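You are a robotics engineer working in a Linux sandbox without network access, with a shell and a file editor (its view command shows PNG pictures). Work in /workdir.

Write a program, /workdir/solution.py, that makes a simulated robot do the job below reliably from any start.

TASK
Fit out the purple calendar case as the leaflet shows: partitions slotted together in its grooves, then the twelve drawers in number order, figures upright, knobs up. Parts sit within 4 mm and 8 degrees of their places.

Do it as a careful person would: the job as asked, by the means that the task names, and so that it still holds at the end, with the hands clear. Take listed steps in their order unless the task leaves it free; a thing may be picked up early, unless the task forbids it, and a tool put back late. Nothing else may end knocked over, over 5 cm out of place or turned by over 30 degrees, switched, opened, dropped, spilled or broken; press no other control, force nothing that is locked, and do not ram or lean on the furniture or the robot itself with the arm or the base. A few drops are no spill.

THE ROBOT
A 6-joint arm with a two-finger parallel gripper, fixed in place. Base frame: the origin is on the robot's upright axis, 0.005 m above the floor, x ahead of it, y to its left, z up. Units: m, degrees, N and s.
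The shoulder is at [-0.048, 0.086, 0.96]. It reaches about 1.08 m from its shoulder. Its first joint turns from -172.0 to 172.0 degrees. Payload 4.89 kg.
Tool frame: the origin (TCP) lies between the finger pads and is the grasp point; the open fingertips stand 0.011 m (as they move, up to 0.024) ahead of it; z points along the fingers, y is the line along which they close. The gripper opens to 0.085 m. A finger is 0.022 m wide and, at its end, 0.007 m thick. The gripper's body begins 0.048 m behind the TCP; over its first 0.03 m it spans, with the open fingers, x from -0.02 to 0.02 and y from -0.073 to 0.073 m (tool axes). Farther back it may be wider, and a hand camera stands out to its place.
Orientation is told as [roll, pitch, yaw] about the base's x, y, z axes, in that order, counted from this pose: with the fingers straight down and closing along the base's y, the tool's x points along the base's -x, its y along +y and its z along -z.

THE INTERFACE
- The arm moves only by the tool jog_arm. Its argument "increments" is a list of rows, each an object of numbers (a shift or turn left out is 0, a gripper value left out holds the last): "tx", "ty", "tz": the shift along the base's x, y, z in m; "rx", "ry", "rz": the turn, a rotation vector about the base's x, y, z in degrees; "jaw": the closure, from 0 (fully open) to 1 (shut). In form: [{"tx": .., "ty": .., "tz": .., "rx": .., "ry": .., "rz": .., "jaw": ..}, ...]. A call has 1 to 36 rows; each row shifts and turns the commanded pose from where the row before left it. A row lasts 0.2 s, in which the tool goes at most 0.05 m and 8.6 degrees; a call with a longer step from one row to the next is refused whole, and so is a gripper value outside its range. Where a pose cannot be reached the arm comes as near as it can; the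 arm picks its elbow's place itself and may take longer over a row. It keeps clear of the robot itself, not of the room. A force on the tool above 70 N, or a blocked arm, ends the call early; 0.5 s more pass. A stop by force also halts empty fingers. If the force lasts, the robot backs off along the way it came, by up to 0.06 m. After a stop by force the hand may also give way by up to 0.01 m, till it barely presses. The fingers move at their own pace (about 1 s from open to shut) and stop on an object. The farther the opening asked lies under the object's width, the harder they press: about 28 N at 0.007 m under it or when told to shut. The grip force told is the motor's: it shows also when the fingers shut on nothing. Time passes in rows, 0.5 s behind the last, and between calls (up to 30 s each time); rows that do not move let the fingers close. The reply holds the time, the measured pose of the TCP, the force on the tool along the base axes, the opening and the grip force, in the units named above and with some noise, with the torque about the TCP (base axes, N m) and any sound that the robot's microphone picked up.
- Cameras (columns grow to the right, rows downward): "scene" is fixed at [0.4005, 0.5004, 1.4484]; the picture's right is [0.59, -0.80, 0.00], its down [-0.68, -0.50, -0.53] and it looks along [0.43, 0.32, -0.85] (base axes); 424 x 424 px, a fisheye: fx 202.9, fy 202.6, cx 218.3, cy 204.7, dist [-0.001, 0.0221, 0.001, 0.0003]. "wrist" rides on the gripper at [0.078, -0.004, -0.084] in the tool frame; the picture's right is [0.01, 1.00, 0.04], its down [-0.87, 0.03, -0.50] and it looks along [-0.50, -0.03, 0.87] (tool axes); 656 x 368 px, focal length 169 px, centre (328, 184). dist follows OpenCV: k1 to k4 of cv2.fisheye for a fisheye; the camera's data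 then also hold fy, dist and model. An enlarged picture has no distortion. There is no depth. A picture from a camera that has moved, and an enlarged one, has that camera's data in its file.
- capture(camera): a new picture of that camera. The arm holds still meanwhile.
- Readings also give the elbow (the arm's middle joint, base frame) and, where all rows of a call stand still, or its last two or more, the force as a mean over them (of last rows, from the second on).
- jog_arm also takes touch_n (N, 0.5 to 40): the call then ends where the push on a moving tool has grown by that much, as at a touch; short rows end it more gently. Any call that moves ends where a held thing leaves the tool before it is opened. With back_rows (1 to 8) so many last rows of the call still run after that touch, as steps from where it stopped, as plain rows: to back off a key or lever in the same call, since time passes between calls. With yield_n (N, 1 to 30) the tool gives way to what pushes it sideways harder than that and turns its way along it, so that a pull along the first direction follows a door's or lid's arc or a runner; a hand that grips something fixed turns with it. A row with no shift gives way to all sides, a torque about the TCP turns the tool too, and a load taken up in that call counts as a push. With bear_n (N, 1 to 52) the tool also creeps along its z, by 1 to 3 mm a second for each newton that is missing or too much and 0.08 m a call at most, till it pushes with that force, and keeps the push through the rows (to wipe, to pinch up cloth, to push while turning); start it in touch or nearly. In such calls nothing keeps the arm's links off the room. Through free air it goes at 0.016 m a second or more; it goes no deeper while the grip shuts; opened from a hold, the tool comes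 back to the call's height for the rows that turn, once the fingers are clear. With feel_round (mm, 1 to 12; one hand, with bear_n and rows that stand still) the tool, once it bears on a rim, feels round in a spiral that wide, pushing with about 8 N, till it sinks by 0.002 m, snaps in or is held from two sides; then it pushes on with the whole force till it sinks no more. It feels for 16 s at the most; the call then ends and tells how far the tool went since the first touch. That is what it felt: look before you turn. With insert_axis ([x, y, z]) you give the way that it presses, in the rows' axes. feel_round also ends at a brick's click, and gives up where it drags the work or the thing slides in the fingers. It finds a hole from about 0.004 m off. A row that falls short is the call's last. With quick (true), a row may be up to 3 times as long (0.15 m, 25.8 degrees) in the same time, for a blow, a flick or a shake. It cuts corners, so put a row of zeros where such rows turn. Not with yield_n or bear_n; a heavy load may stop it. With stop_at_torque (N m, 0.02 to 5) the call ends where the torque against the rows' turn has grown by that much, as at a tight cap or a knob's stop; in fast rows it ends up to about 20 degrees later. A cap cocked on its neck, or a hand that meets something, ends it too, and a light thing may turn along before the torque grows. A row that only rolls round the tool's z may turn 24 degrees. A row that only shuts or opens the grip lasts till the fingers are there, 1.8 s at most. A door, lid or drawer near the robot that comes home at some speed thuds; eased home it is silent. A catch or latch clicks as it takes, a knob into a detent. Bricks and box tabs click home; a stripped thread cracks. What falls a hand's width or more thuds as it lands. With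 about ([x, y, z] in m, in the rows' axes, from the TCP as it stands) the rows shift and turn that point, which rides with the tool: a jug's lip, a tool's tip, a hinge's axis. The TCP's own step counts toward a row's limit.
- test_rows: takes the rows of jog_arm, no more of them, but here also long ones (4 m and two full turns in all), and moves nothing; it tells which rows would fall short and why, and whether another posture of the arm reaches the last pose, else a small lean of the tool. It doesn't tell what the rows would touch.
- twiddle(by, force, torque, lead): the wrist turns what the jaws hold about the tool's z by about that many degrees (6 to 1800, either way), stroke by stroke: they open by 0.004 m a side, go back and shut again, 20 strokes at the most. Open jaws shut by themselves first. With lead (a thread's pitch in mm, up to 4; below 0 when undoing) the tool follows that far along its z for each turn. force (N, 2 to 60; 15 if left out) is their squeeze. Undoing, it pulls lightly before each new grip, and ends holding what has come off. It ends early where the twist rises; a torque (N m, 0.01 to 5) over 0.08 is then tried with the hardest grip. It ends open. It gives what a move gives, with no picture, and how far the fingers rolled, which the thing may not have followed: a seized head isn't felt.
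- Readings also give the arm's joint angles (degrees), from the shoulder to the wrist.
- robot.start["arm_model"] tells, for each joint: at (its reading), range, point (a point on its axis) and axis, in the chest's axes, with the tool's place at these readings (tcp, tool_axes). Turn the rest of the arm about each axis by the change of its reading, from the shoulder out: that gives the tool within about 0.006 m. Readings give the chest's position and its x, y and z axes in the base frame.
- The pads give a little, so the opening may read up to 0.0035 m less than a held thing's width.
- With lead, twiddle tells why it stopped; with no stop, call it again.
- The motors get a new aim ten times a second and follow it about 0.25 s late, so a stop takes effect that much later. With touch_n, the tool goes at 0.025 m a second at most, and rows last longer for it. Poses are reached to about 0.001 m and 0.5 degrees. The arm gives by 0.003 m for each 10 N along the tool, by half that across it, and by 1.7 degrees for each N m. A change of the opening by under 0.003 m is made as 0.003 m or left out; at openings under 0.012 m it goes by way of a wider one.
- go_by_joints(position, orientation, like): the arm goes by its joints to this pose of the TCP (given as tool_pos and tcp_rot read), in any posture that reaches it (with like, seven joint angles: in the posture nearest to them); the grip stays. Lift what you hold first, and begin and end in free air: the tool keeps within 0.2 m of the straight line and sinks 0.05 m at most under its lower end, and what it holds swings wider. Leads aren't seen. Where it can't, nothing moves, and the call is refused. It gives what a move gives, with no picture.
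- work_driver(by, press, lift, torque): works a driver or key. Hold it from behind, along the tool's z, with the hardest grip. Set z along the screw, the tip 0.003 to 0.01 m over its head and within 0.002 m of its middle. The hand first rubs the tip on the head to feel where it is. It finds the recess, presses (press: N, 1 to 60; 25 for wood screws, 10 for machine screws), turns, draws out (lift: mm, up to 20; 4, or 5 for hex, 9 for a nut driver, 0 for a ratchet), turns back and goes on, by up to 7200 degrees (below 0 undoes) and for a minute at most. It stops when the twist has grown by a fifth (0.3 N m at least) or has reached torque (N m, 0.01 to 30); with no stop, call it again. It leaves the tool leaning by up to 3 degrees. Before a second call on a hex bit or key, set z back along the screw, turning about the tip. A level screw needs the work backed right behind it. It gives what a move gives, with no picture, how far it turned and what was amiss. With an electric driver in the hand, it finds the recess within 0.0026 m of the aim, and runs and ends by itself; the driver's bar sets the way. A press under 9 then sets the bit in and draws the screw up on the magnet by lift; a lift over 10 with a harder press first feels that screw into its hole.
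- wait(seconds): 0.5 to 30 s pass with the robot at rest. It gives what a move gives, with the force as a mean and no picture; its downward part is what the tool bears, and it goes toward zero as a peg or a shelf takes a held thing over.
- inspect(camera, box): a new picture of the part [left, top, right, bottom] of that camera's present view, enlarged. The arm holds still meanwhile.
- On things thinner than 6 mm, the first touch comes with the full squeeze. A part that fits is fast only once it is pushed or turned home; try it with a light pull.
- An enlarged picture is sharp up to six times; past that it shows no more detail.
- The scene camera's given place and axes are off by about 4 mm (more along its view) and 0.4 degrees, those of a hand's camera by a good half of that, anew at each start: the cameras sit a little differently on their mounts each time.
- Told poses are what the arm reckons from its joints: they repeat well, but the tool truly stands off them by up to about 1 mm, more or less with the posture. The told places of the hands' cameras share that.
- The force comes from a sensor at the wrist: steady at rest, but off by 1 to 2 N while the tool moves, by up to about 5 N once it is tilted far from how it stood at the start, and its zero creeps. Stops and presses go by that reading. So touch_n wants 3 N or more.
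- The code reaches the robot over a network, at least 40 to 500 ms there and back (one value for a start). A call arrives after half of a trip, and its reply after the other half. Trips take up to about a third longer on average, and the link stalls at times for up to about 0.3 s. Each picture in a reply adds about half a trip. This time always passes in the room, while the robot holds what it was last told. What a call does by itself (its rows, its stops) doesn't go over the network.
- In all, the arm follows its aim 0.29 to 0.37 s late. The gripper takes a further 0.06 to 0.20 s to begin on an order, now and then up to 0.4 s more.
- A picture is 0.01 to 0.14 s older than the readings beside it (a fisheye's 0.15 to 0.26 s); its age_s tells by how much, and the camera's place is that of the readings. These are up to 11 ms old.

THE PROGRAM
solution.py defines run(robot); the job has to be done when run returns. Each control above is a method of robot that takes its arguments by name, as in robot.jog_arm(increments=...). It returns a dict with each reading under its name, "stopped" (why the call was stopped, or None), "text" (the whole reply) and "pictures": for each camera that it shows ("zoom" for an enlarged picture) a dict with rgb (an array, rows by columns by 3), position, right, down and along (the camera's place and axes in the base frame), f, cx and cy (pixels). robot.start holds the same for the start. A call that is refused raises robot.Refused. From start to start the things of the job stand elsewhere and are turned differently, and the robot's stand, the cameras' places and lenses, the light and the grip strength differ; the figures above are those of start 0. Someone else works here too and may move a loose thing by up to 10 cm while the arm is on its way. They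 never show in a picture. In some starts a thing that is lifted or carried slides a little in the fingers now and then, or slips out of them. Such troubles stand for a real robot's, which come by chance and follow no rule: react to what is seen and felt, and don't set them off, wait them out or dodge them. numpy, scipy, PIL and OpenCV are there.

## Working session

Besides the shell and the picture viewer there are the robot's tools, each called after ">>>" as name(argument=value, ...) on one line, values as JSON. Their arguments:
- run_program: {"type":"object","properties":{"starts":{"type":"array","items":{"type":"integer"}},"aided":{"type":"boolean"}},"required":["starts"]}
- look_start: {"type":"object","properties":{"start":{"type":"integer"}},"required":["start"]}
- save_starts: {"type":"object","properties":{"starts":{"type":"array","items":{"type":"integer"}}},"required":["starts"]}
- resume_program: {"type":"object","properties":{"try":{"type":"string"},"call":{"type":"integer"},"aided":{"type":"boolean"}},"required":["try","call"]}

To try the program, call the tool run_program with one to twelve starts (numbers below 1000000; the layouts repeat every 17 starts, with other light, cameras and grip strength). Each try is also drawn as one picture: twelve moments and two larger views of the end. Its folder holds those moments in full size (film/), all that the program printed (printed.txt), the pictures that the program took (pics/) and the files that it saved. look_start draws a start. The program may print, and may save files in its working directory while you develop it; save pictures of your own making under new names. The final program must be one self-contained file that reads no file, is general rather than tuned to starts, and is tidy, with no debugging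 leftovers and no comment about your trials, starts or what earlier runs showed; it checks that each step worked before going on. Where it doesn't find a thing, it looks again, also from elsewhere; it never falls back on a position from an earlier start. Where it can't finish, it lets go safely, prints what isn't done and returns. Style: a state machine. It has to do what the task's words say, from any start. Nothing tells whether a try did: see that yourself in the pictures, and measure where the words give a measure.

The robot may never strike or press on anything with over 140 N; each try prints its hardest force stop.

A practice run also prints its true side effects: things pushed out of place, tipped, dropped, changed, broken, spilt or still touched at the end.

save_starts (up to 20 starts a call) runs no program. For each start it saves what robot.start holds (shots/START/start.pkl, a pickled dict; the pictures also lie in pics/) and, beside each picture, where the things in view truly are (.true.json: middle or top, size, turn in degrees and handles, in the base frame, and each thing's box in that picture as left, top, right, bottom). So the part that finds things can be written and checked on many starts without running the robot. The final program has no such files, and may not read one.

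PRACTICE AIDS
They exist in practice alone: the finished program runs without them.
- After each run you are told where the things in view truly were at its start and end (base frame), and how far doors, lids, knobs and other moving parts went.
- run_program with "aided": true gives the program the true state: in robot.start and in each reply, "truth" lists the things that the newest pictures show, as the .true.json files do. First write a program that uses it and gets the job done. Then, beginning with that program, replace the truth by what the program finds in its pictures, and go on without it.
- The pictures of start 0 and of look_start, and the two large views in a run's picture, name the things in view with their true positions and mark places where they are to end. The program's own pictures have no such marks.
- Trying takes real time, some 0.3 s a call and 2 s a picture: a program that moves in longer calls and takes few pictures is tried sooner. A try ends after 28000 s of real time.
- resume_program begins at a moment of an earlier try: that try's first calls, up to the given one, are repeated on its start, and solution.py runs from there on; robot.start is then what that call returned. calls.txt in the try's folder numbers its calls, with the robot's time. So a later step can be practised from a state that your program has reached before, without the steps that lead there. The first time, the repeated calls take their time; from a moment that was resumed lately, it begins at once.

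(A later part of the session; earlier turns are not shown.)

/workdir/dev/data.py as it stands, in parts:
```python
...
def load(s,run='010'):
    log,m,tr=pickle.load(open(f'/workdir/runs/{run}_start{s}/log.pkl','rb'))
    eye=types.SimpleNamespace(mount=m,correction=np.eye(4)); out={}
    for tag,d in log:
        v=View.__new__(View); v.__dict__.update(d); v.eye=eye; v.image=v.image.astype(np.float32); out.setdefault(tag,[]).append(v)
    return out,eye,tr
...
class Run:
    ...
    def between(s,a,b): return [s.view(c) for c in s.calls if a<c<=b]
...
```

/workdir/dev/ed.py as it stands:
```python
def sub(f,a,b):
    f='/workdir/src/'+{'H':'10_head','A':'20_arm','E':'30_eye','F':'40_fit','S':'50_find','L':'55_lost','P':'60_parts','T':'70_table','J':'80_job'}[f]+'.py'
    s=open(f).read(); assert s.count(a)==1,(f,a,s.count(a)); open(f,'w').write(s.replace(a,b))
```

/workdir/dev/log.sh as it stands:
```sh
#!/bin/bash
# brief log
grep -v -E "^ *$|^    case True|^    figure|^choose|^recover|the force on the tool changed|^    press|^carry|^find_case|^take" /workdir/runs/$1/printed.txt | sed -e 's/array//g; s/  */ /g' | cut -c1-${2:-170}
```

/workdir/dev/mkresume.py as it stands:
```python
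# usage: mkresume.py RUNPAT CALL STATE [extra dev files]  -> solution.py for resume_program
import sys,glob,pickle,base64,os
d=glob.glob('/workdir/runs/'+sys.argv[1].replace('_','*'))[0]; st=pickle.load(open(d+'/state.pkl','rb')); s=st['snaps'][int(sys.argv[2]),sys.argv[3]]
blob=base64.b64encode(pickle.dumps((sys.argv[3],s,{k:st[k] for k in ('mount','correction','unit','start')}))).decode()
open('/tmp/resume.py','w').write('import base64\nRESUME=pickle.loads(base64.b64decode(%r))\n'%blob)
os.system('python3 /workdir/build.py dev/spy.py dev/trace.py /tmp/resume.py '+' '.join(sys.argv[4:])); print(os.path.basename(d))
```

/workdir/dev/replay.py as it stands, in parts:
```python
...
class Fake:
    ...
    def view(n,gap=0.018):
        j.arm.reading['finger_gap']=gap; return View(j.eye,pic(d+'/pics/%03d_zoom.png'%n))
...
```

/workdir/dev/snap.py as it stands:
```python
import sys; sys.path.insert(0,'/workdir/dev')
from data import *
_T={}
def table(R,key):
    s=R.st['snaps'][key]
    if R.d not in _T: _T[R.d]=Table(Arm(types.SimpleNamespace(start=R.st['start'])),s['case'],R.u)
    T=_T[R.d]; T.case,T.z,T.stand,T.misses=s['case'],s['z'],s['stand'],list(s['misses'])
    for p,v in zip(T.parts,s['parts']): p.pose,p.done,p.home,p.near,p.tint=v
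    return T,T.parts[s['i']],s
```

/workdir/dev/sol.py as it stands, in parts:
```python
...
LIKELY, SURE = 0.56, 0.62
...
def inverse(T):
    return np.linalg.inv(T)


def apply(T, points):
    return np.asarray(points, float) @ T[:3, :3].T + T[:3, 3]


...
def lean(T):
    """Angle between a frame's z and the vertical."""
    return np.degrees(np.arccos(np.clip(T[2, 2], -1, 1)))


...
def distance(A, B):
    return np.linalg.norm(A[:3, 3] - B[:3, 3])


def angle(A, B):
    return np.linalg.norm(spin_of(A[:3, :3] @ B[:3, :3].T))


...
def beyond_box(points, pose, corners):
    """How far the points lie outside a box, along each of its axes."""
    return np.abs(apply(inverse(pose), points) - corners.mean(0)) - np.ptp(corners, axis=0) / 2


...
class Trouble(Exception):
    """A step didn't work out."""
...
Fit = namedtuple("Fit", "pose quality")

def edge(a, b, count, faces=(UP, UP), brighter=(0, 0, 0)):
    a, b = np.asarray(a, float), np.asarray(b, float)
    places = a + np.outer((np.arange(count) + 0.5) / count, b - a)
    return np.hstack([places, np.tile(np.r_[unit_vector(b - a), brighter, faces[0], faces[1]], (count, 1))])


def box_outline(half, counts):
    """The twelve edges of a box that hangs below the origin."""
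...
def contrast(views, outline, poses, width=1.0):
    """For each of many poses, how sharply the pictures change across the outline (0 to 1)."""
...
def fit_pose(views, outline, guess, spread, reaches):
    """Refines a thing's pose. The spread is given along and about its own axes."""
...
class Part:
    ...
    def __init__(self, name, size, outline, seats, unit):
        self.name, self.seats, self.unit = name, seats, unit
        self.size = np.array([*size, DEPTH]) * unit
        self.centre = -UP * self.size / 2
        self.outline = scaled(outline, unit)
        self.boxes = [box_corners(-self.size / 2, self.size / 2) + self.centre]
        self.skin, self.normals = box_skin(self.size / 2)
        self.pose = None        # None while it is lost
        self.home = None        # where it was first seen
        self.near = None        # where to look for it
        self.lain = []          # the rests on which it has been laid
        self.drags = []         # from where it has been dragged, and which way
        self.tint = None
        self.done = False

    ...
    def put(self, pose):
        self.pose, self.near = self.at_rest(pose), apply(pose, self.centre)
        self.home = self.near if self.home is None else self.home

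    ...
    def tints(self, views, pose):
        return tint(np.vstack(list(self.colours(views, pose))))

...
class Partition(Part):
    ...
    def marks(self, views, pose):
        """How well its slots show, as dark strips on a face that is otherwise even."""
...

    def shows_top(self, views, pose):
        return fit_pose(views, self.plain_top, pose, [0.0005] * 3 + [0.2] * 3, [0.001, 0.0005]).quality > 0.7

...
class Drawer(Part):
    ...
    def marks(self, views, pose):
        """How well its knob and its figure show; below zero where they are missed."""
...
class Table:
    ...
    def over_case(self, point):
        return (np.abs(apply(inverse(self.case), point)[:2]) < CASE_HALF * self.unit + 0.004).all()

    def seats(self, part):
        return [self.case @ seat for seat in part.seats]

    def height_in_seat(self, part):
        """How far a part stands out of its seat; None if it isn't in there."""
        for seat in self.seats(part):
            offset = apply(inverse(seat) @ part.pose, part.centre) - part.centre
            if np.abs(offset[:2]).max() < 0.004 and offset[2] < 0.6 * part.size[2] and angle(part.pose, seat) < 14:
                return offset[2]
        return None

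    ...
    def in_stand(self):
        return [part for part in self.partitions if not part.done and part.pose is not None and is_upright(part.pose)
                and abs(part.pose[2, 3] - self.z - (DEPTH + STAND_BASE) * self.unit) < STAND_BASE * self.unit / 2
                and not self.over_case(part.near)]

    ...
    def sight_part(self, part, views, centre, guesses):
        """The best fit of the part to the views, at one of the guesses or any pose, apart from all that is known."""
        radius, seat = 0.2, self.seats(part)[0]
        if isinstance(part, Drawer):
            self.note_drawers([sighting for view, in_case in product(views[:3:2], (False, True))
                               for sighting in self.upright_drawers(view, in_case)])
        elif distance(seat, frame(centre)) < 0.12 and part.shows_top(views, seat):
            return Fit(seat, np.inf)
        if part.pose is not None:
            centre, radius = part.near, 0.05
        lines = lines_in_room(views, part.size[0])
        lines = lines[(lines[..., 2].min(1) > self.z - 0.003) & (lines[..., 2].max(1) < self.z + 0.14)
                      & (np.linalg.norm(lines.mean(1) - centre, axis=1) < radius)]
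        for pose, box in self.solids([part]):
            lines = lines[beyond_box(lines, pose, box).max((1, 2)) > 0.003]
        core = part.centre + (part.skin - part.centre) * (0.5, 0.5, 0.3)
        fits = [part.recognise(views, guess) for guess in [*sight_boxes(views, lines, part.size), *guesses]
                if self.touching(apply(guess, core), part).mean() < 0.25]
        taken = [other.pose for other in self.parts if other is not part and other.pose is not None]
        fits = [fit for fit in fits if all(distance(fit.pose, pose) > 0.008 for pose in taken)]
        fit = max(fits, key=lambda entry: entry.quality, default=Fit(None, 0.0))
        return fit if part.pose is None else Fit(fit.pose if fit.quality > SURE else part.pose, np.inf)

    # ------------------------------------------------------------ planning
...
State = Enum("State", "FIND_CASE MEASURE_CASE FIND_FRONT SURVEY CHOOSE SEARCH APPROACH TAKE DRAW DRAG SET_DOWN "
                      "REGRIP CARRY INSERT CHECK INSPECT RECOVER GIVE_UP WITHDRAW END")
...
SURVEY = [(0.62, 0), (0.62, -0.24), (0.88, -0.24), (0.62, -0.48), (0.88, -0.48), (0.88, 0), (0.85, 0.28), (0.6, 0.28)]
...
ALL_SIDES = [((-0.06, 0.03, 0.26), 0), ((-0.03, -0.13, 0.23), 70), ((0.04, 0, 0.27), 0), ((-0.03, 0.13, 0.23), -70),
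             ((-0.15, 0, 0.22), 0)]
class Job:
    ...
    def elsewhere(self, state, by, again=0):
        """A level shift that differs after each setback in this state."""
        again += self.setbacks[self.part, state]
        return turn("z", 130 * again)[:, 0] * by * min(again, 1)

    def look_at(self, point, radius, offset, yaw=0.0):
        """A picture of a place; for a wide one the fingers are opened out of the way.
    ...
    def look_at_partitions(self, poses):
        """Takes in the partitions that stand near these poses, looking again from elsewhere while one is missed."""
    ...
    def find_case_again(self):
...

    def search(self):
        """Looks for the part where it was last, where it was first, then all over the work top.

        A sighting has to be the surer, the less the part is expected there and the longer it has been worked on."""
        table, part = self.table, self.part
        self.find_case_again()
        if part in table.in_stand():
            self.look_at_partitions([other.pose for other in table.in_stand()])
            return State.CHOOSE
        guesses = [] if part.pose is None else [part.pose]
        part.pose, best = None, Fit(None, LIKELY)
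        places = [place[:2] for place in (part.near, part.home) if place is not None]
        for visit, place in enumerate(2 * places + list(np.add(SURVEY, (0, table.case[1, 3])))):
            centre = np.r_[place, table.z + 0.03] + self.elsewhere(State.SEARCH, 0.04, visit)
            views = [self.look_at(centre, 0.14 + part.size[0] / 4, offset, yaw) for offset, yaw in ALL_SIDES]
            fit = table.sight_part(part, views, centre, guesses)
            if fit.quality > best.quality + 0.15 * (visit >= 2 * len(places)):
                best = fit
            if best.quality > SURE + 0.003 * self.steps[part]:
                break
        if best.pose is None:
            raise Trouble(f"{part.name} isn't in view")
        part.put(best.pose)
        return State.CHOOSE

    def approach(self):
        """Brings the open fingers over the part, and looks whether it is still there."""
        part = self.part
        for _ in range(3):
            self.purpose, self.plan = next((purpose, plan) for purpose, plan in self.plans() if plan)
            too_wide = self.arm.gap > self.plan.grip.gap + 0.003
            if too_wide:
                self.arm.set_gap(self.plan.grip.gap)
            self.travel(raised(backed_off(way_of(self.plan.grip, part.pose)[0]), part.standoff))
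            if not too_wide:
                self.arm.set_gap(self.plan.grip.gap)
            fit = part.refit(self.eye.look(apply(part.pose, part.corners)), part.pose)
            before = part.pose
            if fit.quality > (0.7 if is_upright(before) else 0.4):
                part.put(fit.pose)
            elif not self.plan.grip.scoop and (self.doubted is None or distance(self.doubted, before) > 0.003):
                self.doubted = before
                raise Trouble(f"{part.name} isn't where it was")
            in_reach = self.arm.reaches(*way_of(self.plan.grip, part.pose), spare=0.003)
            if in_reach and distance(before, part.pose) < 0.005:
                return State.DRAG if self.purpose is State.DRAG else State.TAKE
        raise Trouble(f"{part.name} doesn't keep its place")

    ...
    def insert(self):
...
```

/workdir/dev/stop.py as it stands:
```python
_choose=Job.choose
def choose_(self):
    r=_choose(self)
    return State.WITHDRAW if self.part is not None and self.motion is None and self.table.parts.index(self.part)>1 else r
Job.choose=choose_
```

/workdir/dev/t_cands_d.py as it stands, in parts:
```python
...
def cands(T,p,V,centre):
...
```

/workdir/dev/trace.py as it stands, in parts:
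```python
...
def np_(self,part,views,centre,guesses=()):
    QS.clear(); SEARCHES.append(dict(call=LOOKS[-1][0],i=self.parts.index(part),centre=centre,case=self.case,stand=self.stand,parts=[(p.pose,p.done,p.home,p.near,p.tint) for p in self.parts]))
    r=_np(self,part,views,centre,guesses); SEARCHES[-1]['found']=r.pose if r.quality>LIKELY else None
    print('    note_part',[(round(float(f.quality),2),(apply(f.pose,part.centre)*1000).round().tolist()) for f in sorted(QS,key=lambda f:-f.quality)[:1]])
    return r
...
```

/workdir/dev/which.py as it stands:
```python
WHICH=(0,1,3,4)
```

```bash
cd /workdir/dev && cat > t_old.py <<'EOF'
from snap import *
import re
from multiprocessing import Pool
A=pickle.load(open('/tmp/cands.pkl','rb'))
def one(run):
    cv2.setNumThreads(1); R=Run(run); out=[]; L=open(R.d+'/printed.txt').read().split('\n')
    keys=list(R.st['snaps']); a=[k[0] for k in keys if k[1]=='survey'][-1]; b=[k[0] for k in keys if k[1]=='choose'][0]
    old=R.between(a,b)
    for S in A:
        if S['run']!=run: continue
        T,p,s=table(R,S['key']); T.case=R.st['searches'][S['n']]['case']; V=[R.view(c) for c in S['calls']]
        l=next((x for x in L if x.startswith('search %d '%S['key'][0])),''); m=re.search(r'\[\(\[([^\]]*)\], ([-\d.]+), (\d+)',l)
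        true=np.array(eval(m.group(1))) if m else np.zeros(3); tl=int(m.group(3)) if m else 0
        if run=='027_start6012':
            if S['key'][0]>60: true=np.zeros(3)
            else: true,tl=np.array([.703,.297,.794]),14
        outline=box_outline(p.size/2,np.int32(p.size/0.004+1))
        for pose,q in S['cands']:
            if q<0.42: continue
            c=apply(pose,p.centre); real=np.linalg.norm(c-true)<0.005 and abs(lean(pose)-tl)<10
            if not real and np.linalg.norm(c-true)<0.03: continue
            out.append(dict(run=run,call=S['calls'][-1],real=real,q=q,c=c,lean=lean(pose),new=float(contrast(V,outline,pose)),old=float(contrast(old,outline,pose)),marks=p.marks(V,pose),
              oldtint=float((np.abs(np.vstack([p.tints(old,pose),np.ones((1,3))])-p.tint).max(1)<0.1).mean()),home=min(np.linalg.norm(c-o.home) for o in T.partitions),incase=bool(T.over_case(c)),fq=fit_pose(V,outline,pose,[0.001]*3+[1]*3,[0.001]).quality))
    return out
if __name__=='__main__':
    with Pool(2) as P: O=sum(P.map(one,sorted({S['run'] for S in A})),[])
    pickle.dump(O,open('/tmp/old.pkl','wb'))
EOF
echo ok
```

```text
ok
```

```bash
cd /workdir/dev && cat /tmp/t_cands.log | tail -5; python3 t_old.py && python3 - <<'EOF'
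import pickle,numpy as np
O=pickle.load(open('/tmp/old.pkl','rb'))
def show(o): print(o['run'][:3],o['run'][-4:],o['call'],'q%.2f new%.2f old%.2f oldtint%.2f marks%.2f fq%.2f home%.0f lean%.0f'%(o['q'],o['new'],o['old'],o['oldtint'],o['marks'],o['fq'],o['home']*1000,o['lean']),'case' if o['incase'] else '',(o['c']*1000).round())
best={}
for o in O:
    k=(o['run'],o['call'],o['real'])
    if k not in best or o['q']>best[k]['q']: best[k]=o
P=[o for o in best.values() if o['real']]; N=[o for o in best.values() if not o['real']]
print(len(P),len(N))
for o in sorted(P,key=lambda o:o['q'])[:12]: show(o)
print()
for o in sorted([o for o in P if o['home']>.008],key=lambda o:-o['old']/o['new'])[:6]: show(o)
print()
for o in sorted(N,key=lambda o:-o['q'])[:24]: show(o)
EOF
```

```text
241

real	18m19.892s
user	35m35.064s
sys	0m1.847s
215 75
027 6006 262 q0.44 new0.56 old0.40 oldtint0.62 marks0.43 fq0.69 home25 lean4  [659. 551. 759.]
027 6002 187 q0.46 new0.69 old0.67 oldtint0.97 marks0.07 fq0.83 home3 lean7  [844. 533. 776.]
027 6012 69 q0.60 new0.64 old0.16 oldtint0.85 marks0.01 fq0.94 home233 lean13 case [703. 297. 794.]
027 4005 135 q0.62 new0.69 old0.16 oldtint0.00 marks0.14 fq0.89 home140 lean6  [632. 433. 770.]
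026 4002 222 q0.63 new0.55 old0.51 oldtint0.36 marks1.04 fq0.69 home20 lean98  [806. 482. 767.]
026 4005 369 q0.63 new0.68 old0.23 oldtint0.87 marks0.12 fq0.88 home237 lean6 case [670. 317. 796.]
026 4005 389 q0.64 new0.69 old0.23 oldtint0.87 marks0.00 fq0.92 home237 lean6 case [669. 317. 796.]
027 4003 453 q0.64 new0.78 old0.35 oldtint0.09 marks0.10 fq0.96 home87 lean12  [739. 328. 754.]
027 4003 70 q0.68 new0.70 old0.24 oldtint0.79 marks0.18 fq0.89 home142 lean89 case [739. 269. 781.]
026 4003 68 q0.68 new0.70 old0.23 oldtint0.80 marks0.18 fq0.89 home143 lean90 case [739. 268. 781.]
027 6004 224 q0.68 new0.74 old0.60 oldtint0.82 marks0.12 fq0.90 home3 lean0  [695. 422. 758.]
027 4005 155 q0.68 new0.70 old0.16 oldtint0.00 marks0.08 fq0.95 home138 lean1  [632. 436. 769.]

026 4002 222 q0.63 new0.55 old0.51 oldtint0.36 marks1.04 fq0.69 home20 lean98  [806. 482. 767.]
027 6006 262 q0.44 new0.56 old0.40 oldtint0.62 marks0.43 fq0.69 home25 lean4  [659. 551. 759.]
027 4010 70 q1.04 new0.75 old0.51 oldtint0.17 marks1.15 fq0.89 home22 lean89  [657. 425. 765.]
027 6004 68 q0.78 new0.70 old0.47 oldtint0.86 marks0.32 fq0.95 home16 lean1  [617. 460. 771.]
027 6005 67 q1.16 new0.81 old0.54 oldtint0.12 marks1.22 fq0.94 home24 lean90  [602. 351. 766.]
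026 4010 70 q1.04 new0.74 old0.49 oldtint0.26 marks1.16 fq0.89 home22 lean89  [656. 424. 765.]

026 4002 243 q0.83 new0.76 old0.44 oldtint0.86 marks0.36 fq0.96 home4 lean5  [787. 495. 772.]
026 4002 343 q0.79 new0.76 old0.47 oldtint0.86 marks0.29 fq0.94 home4 lean5  [787. 495. 771.]
026 4002 260 q0.77 new0.76 old0.41 oldtint0.85 marks0.28 fq0.93 home4 lean5  [787. 495. 771.]
026 4002 395 q0.75 new0.74 old0.49 oldtint0.86 marks0.31 fq0.91 home3 lean5  [787. 495. 771.]
026 4002 365 q0.71 new0.74 old0.47 oldtint0.86 marks0.45 fq0.94 home4 lean5  [787. 495. 771.]
027 6012 79 q0.68 new0.66 old0.48 oldtint0.81 marks0.27 fq0.85 home5 lean6  [716. 531. 775.]
026 4010 598 q0.67 new0.73 old0.71 oldtint0.96 marks0.23 fq0.86 home3 lean0  [679. 422. 771.]
026 4002 314 q0.66 new0.77 old0.46 oldtint0.86 marks-0.00 fq0.94 home4 lean5  [787. 495. 771.]
026 4003 370 q0.66 new0.74 old0.42 oldtint0.67 marks0.05 fq0.93 home7 lean0  [701. 443. 760.]
026 4009 871 q0.66 new0.71 old0.69 oldtint0.95 marks0.43 fq0.92 home1 lean0  [766. 519. 759.]
026 4003 391 q0.61 new0.74 old0.38 oldtint0.60 marks0.03 fq0.93 home8 lean0  [701. 444. 760.]
026 4007 488 q0.61 new0.68 old0.53 oldtint0.84 marks0.24 fq0.84 home331 lean130  [937. 128. 763.]
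026 4003 469 q0.57 new0.74 old0.27 oldtint0.32 marks-0.02 fq0.93 home14 lean0  [695. 447. 760.]
026 4003 430 q0.57 new0.74 old0.29 oldtint0.46 marks-0.03 fq0.93 home11 lean0  [698. 446. 760.]
026 4004 493 q0.56 new0.71 old0.42 oldtint0.61 marks0.04 fq0.79 home223 lean108 case [727. 135. 778.]
027 6003 418 q0.56 new0.65 old0.58 oldtint0.89 marks0.14 fq0.83 home228 lean116  [855. 336. 765.]
026 4010 628 q0.56 new0.72 old0.72 oldtint0.96 marks0.01 fq0.89 home3 lean0  [679. 422. 771.]
027 6006 364 q0.55 new0.72 old0.38 oldtint0.72 marks0.09 fq0.76 home157 lean98 case [722. 398. 779.]
026 4004 99 q0.54 new0.70 old0.63 oldtint0.94 marks-0.11 fq0.85 home192 lean67  [937. 158. 744.]
027 6003 92 q0.54 new0.70 old0.64 oldtint0.81 marks0.09 fq0.86 home402 lean44  [868. 150. 770.]
027 4011 346 q0.53 new0.72 old0.22 oldtint0.84 marks0.13 fq0.78 home259 lean82 case [732. 344. 788.]
026 4007 456 q0.53 new0.60 old0.44 oldtint0.78 marks0.14 fq0.82 home290 lean123  [945. 180. 762.]
027 6006 344 q0.52 new0.65 old0.43 oldtint0.64 marks0.31 fq0.58 home155 lean98 case [722. 401. 780.]
027 6002 415 q0.52 new0.62 old0.24 oldtint0.84 marks0.22 fq0.67 home286 lean94 case [683. 275. 796.]
```

```bash
cd /workdir && cat > /tmp/e.py <<'EOF'
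import sys; sys.path.insert(0,'/workdir/dev')
from ed import sub
sub('T','''        """The best fit of the part to the views, at one of the guesses or any pose, apart from all that is known."""
''','''        """Fits of the part to the views, at the guesses and at any other pose, apart from all that is known."""
''')
sub('T','''            return Fit(seat, np.inf)
''','''            return [Fit(seat, np.inf)]
''')
sub('T','''        taken = [other.pose for other in self.parts if other is not part and other.pose is not None]
        fits = [fit for fit in fits if all(distance(fit.pose, pose) > 0.008 for pose in taken)]
        fit = max(fits, key=lambda entry: entry.quality, default=Fit(None, 0.0))
        return fit if part.pose is None else Fit(fit.pose if fit.quality > SURE else part.pose, np.inf)
''','''        if part.pose is not None:
            return [Fit(best_of([Fit(part.pose, SURE), *fits]).pose, np.inf)]
        return [fit for fit in fits if not any(other.shares_foot_with(fit.pose) for other in self.in_stand())]
''')
sub('P','''    def shows_top(self, views, pose):
''','''    def shares_foot_with(self, pose):
        foot = apply(pose, 1.4 * self.centre + np.outer((-0.03, 0.03), (1, 0, 0)))
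        return lean(pose) < 8 and beyond_box(foot, self.pose, self.corners).max() < 0.0025

    def shows_top(self, views, pose):
''')
sub('F','''def edge(a, b, count''','''def best_of(fits):
    return max(fits, key=lambda fit: fit.quality)


def edge(a, b, count''')
sub('P','''        self.drags = []  ''','''        self.found = []         # the poses at which searches have found it
        self.drags = []  ''')
s=open('/workdir/src/80_job.py').read()
a=s.index('    def search(self):'); b=s.index('    def approach(self):')
s=s[:a]+'''    def search(self):
        """Looks for the part where it was last, where it was first and at its seat, then all over the work top.

        A sighting counts for less where the part isn't expected, and where it has been gone after before."""
        table, part = self.table, self.part
        self.find_case_again()
        if part in table.in_stand():
            self.look_at_partitions([other.pose for other in table.in_stand()])
            return State.CHOOSE
        guesses = [] if part.pose is None else [part.pose]
        part.pose, sightings = None, []
        places = 2 * [place[:2] for place in (part.near, part.home, table.seats(part)[0][:, 3]) if place is not None]
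        for visit, place in enumerate(places + list(np.add(SURVEY, (0, table.case[1, 3])))):
            centre = np.r_[place, table.z + 0.03] + self.elsewhere(State.SEARCH, 0.04, visit)
            views = [self.look_at(centre, 0.14 + part.size[0] / 4, offset, yaw) for offset, yaw in ALL_SIDES]
            for pose, quality in table.sight_part(part, views, centre, guesses):
                quality -= 0.15 * (visit >= len(places))
                if quality > LIKELY:
                    sightings.append(Fit(pose, quality - 0.04 * sum(distance(pose, T) < 0.015 for T in part.found)))
            if sightings and best_of(sightings).quality > SURE:
                break
        if not sightings:
            raise Trouble(f"{part.name} isn't in view")
        part.put(best_of(sightings).pose)
        part.found.append(part.pose)
        return State.CHOOSE

'''+s[b:]
open('/workdir/src/80_job.py','w').write(s)
t=open('/workdir/dev/trace.py').read()
t=t.replace("SEARCHES[-1]['found']=r.pose if r.quality>LIKELY else None","SEARCHES[-1]['found']=best_of([Fit(None,LIKELY),*r]).pose").replace("sorted(QS,key","sorted(r,key")
open('/workdir/dev/trace.py','w').write(t)
EOF
python3 /tmp/e.py && python3 build.py && awk 'length>120' dev/sol.py; grep -n "key=lambda.*quality" src/*.py; cd dev; python3 - <<'EOF'
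from snap import *
A=pickle.load(open('/tmp/cands.pkl','rb')); RR={}
for S in A:
    R=RR.get(S['run']) or RR.setdefault(S['run'],Run(S['run'])); T,p,s=table(R,S['key']); p.pose=None
    for pose,q in S['cands'][:1]:
        if q<0.54 or lean(pose)>20: continue
        for o in T.in_stand():
            foot = apply(pose, 1.4 * o.centre + np.outer((-0.03, 0.03), (1, 0, 0))); d=beyond_box(foot,o.pose,o.corners).max()
            if d<0.012: print(S['run'],S['calls'][-1],'q%.2f lean%.0f d%.1f dz%.1f'%(q,lean(pose),d*1000,(pose[2,3]-o.pose[2,3])*1000),o.shares_foot_with(pose))
EOF
```

```text
src/40_fit.py:9:    return max(fits, key=lambda fit: fit.quality)
src/50_find.py:63:    return max(found, key=lambda entry: entry[0].quality)
src/50_find.py:192:    for fit, length in sorted(found, key=lambda entry: -entry[0].quality):
src/60_parts.py:316:                   for guess in [pose @ knob, *guesses]), key=lambda f: f.quality - 15 * distance(f.pose, pose @ knob))
src/70_table.py:96:        for number, fit in sorted(sightings, key=lambda entry: -entry[1].quality):
027_start6006 272 q0.77 lean0 d4.6 dz0.2 False
027_start6012 79 q0.68 lean6 d4.2 dz0.4 False
```

```bash
cd /workdir && cat > /tmp/e.py <<'EOF'
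import sys; sys.path.insert(0,'/workdir/dev')
from ed import sub
sub('P','''    def shares_foot_with(self, pose):
        foot = apply(pose, 1.4 * self.centre + np.outer((-0.03, 0.03), (1, 0, 0)))
        return lean(pose) < 8 and beyond_box(foot, self.pose, self.corners).max() < 0.0025
''','''    def stands_about_at(self, pose):
        top = apply(pose, np.outer((-0.03, 0.03), (1, 0, 0)))
        return lean(pose) < 8 and beyond_box(top, self.pose, self.corners).max() < 0.01
''')
sub('T','other.shares_foot_with(','other.stands_about_at(')
EOF
python3 /tmp/e.py && python3 dev/mkresume.py 027_6012 55 search dev/stop.py
```

```text
027_start6012
```

>>> resume_program(try="027_start6012", call=55, aided=true)

```text
start 6012: the program ran to its end; ended at 1678 s after 580 calls; force stops 0; side effects: none; picture: runs/030_start6012/film.png
truly, at the start (base frame, m): purple calendar case middle [0.73, 0.297, 0.771], turned -85.0 degrees; long partition middle [0.712, 0.529, 0.774], turned -68.0 degrees; long partition middle [0.757, 0.541, 0.774], turned -67.0 degrees; short partition middle [0.796, 0.564, 0.774], turned 112.0 degrees; short partition middle [0.837, 0.581, 0.774], turned 112.0 degrees; short partition middle [0.879, 0.598, 0.774], turned 112.0 degrees; day one drawer middle [0.983, 0.005, 0.776], turned 39.0 degrees; day two drawer middle [0.866, 0.062, 0.776], turned -1.0 degrees; day three drawer middle [0.759, 0.093, 0.776], turned 95.0 degrees; day four drawer middle [0.855, -0.128, 0.776], turned -68.0 degrees; day five drawer middle [0.768, 0.028, 0.776], turned -94.0 degrees; day six drawer middle [0.691, -0.101, 0.776], turned 162.0 degrees; day seven drawer middle [0.668, 0.001, 0.776], turned 95.0 degrees; day eight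 drawer middle [0.648, 0.104, 0.776], turned 135.0 degrees; day nine drawer middle [0.594, 0.011, 0.776], turned -151.0 degrees; day ten drawer middle [0.888, 0.185, 0.776], turned -55.0 degrees
truly, at the end (base frame, m): purple calendar case middle [0.729, 0.296, 0.771], turned -85.0 degrees; long partition middle [0.754, 0.298, 0.772], turned -85.0 degrees; long partition middle [0.704, 0.293, 0.772], turned 95.0 degrees; short partition middle [0.736, 0.549, 0.774], turned 95.0 degrees; short partition middle [0.781, 0.553, 0.774], turned 95.0 degrees; short partition middle [0.827, 0.558, 0.774], turned 95.0 degrees; day one drawer middle [0.983, 0.005, 0.776], turned 39.0 degrees; day two drawer middle [0.866, 0.062, 0.776], turned -1.0 degrees; day three drawer middle [0.759, 0.093, 0.776], turned 95.0 degrees; day four drawer middle [0.855, -0.128, 0.776], turned -68.0 degrees; day five drawer middle [0.768, 0.028, 0.776], turned -94.0 degrees; day six drawer middle [0.691, -0.101, 0.776], turned 162.0 degrees; day seven drawer middle [0.668, 0.001, 0.776], turned 95.0 degrees; day eight drawer middle [0.648, 0.104, 0.776], turned 135.0 degrees; day nine drawer middle [0.594, 0.011, 0.776], turned -151.0 degrees; day ten drawer middle [0.888, 0.185, 0.776], turned -55.0 degrees
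```

```bash
cd /workdir && dev/log.sh 030_start6012 220 | grep -v "note_part \[\]" | head -64
```

```text
 note_part [(0.61, [703.0, 297.0, 794.0])]
 note_part [(0.54, [906.0, 582.0, 782.0])]
 note_part [(0.62, [704.0, 297.0, 794.0])]
 note_part [(0.59, [703.0, 297.0, 795.0])]
 note_part [(0.51, [910.0, 574.0, 782.0])]
 note_part [(0.6, [703.0, 297.0, 794.0])]
 note_part [(0.6, [704.0, 297.0, 794.0])]
 note_part [(0.1, [646.0, 286.0, 816.0])]
 note_part [(0.42, [957.0, 219.0, 782.0])]
 note_part [(0.15, [492.0, -66.0, 749.0])]
 note_part [(0.0, [820.0, -100.0, 859.0])]
 note_part [(0.36, [1005.0, 421.0, 758.0])]
 note_part [(0.55, [996.0, 408.0, 769.0])]
 note_part [(0.18, [706.0, 527.0, 774.0])]
search 0 144 ('!!', (([703.59, 297.26, 794.37]), 13), [([0.703, 0.297, 0.794], -85.0, 13, [0.75, 0.838])])
check 144 156 
CHECK: a long partition doesn't sit home
!! recover 156 a long partition 0.0 [710.5 218. 823. ]
 note_part [(0.6, [704.0, 297.0, 794.0])]
 note_part [(0.53, [911.0, 572.0, 781.0])]
 note_part [(0.58, [704.0, 297.0, 794.0])]
 note_part [(0.59, [704.0, 297.0, 794.0])]
 note_part [(0.4, [903.0, 575.0, 785.0])]
 note_part [(0.6, [704.0, 297.0, 794.0])]
 note_part [(0.56, [704.0, 297.0, 795.0])]
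 note_part [(0.1, [640.0, 272.0, 848.0])]
 note_part [(0.37, [989.0, 221.0, 753.0])]
 note_part [(0.14, [491.0, -65.0, 748.0])]
 note_part [(0.0, [821.0, -100.0, 860.0])]
 note_part [(0.35, [990.0, 233.0, 754.0])]
 note_part [(0.53, [997.0, 407.0, 769.0])]
 note_part [(0.13, [672.0, 266.0, 786.0])]
search 156 300 ('!!', (([704.11, 296.64, 794.31]), 13), [([0.704, 0.296, 0.794], -85.0, 13, [0.75, 0.838])])
check 300 312 
CHECK: a long partition doesn't sit home
!! recover 312 a long partition 0.0 [709.9 217.9 823.1]
 note_part [(0.59, [705.0, 297.0, 794.0])]
 note_part [(0.64, [717.0, 531.0, 775.0])]
search 312 336 ('!!', (([717.29, 531.33, 775.09]), 9), [([0.714, 0.53, 0.774], -67.0, 0, [0.752, 0.796])])
 refit 0.6 [-0.06 0.19 0.05 0.01 0.01 0.01]
approach 336 339 DRAG tip c0 yaw0/0 tilt0/0 lean9->9
drag 339 344 
 note_part [(0.52, [705.0, 296.0, 794.0])]
 note_part [(0.55, [910.0, 573.0, 781.0])]
 note_part [(0.55, [705.0, 297.0, 794.0])]
 note_part [(0.37, [705.0, 296.0, 794.0])]
 note_part [(0.47, [908.0, 575.0, 780.0])]
 note_part [(0.59, [704.0, 297.0, 794.0])]
 note_part [(0.55, [705.0, 297.0, 794.0])]
 note_part [(0.07, [642.0, 280.0, 823.0])]
 note_part [(0.35, [989.0, 222.0, 750.0])]
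 note_part [(0.13, [491.0, -65.0, 748.0])]
 note_part [(0.0, [867.0, -166.0, 742.0])]
 note_part [(0.27, [1040.0, 304.0, 827.0])]
 note_part [(0.52, [997.0, 408.0, 769.0])]
 note_part [(0.27, [469.0, 551.0, 747.0])]
search 344 488 ('!!', (([704.39, 296.96, 794.2 ]), 13), [([0.704, 0.296, 0.794], -86.0, 13, [0.75, 0.838])])
 refit 0.63 [-0.07 -0.04 0.09 0. 0.06 0.02]
approach 488 491 SET_DOWN firm c5 yaw95/-40 tilt8/5 lean13->0
 refit_held 0.93 [-0. -0.15 0. -0. 0. 0.09]
set_down 498 504 [ 0.66 -0.42 0.35 0.2 -0.01 -0.33]
 slide 1.4
regrip 504 509 
 refit_held 0.96 [-0. -0.17 -0. 0. 0. 0.04]
```

```bash
cd /workdir && cat > /tmp/e.py <<'EOF'
import sys; sys.path.insert(0,'/workdir/dev')
from ed import sub
sub('P','return lean(pose) < 8 and beyond_box(top','return lean(pose) < 15 and beyond_box(top')
sub('T','''    def height_in_seat(self, part):
        """How far a part stands out of its seat; None if it isn't in there."""
''','''    def height_in_seat(self, part, pose):
        """How far a part at this pose stands out of its seat; None if it isn't in there."""
''')
sub('T','apply(inverse(seat) @ part.pose, part.centre)','apply(inverse(seat) @ pose, part.centre)')
sub('T','angle(part.pose, seat) < 14','angle(pose, seat) < 16')
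sub('J','table.height_in_seat(part) is not None','table.height_in_seat(part, part.pose) is not None')
sub('J','(table.height_in_seat(part) or 1)','(table.height_in_seat(part, part.pose) or 1)')
sub('J','''                quality -= 0.15 * (visit >= len(places))
''','''                quality += 0.15 * (table.height_in_seat(part, pose) is not None) - 0.15 * (visit >= len(places))
''')
sub('J','''A sighting counts for less where the part isn't expected, and where it has been gone after before.''','''A sighting counts for more in the seat, and for less where it is unexpected or has been gone after before.''')
EOF
python3 /tmp/e.py && python3 build.py dev/spy.py dev/trace.py dev/which.py dev/drop.py && awk 'length>120' dev/sol.py; python3 -m pyflakes dev/sol.py 2>&1 | head; cp -r src /tmp/src_v7a; python3 -c "print([(s,s%17) for s in (4005,6012,6007,6008,6009,6010,6011,6013,6014,6015,6016,6017)])"
```

```text
python3.13: No module named pyflakes
[(4005, 10), (6012, 11), (6007, 6), (6008, 7), (6009, 8), (6010, 9), (6011, 10), (6013, 12), (6014, 13), (6015, 14), (6016, 15), (6017, 16)]
```

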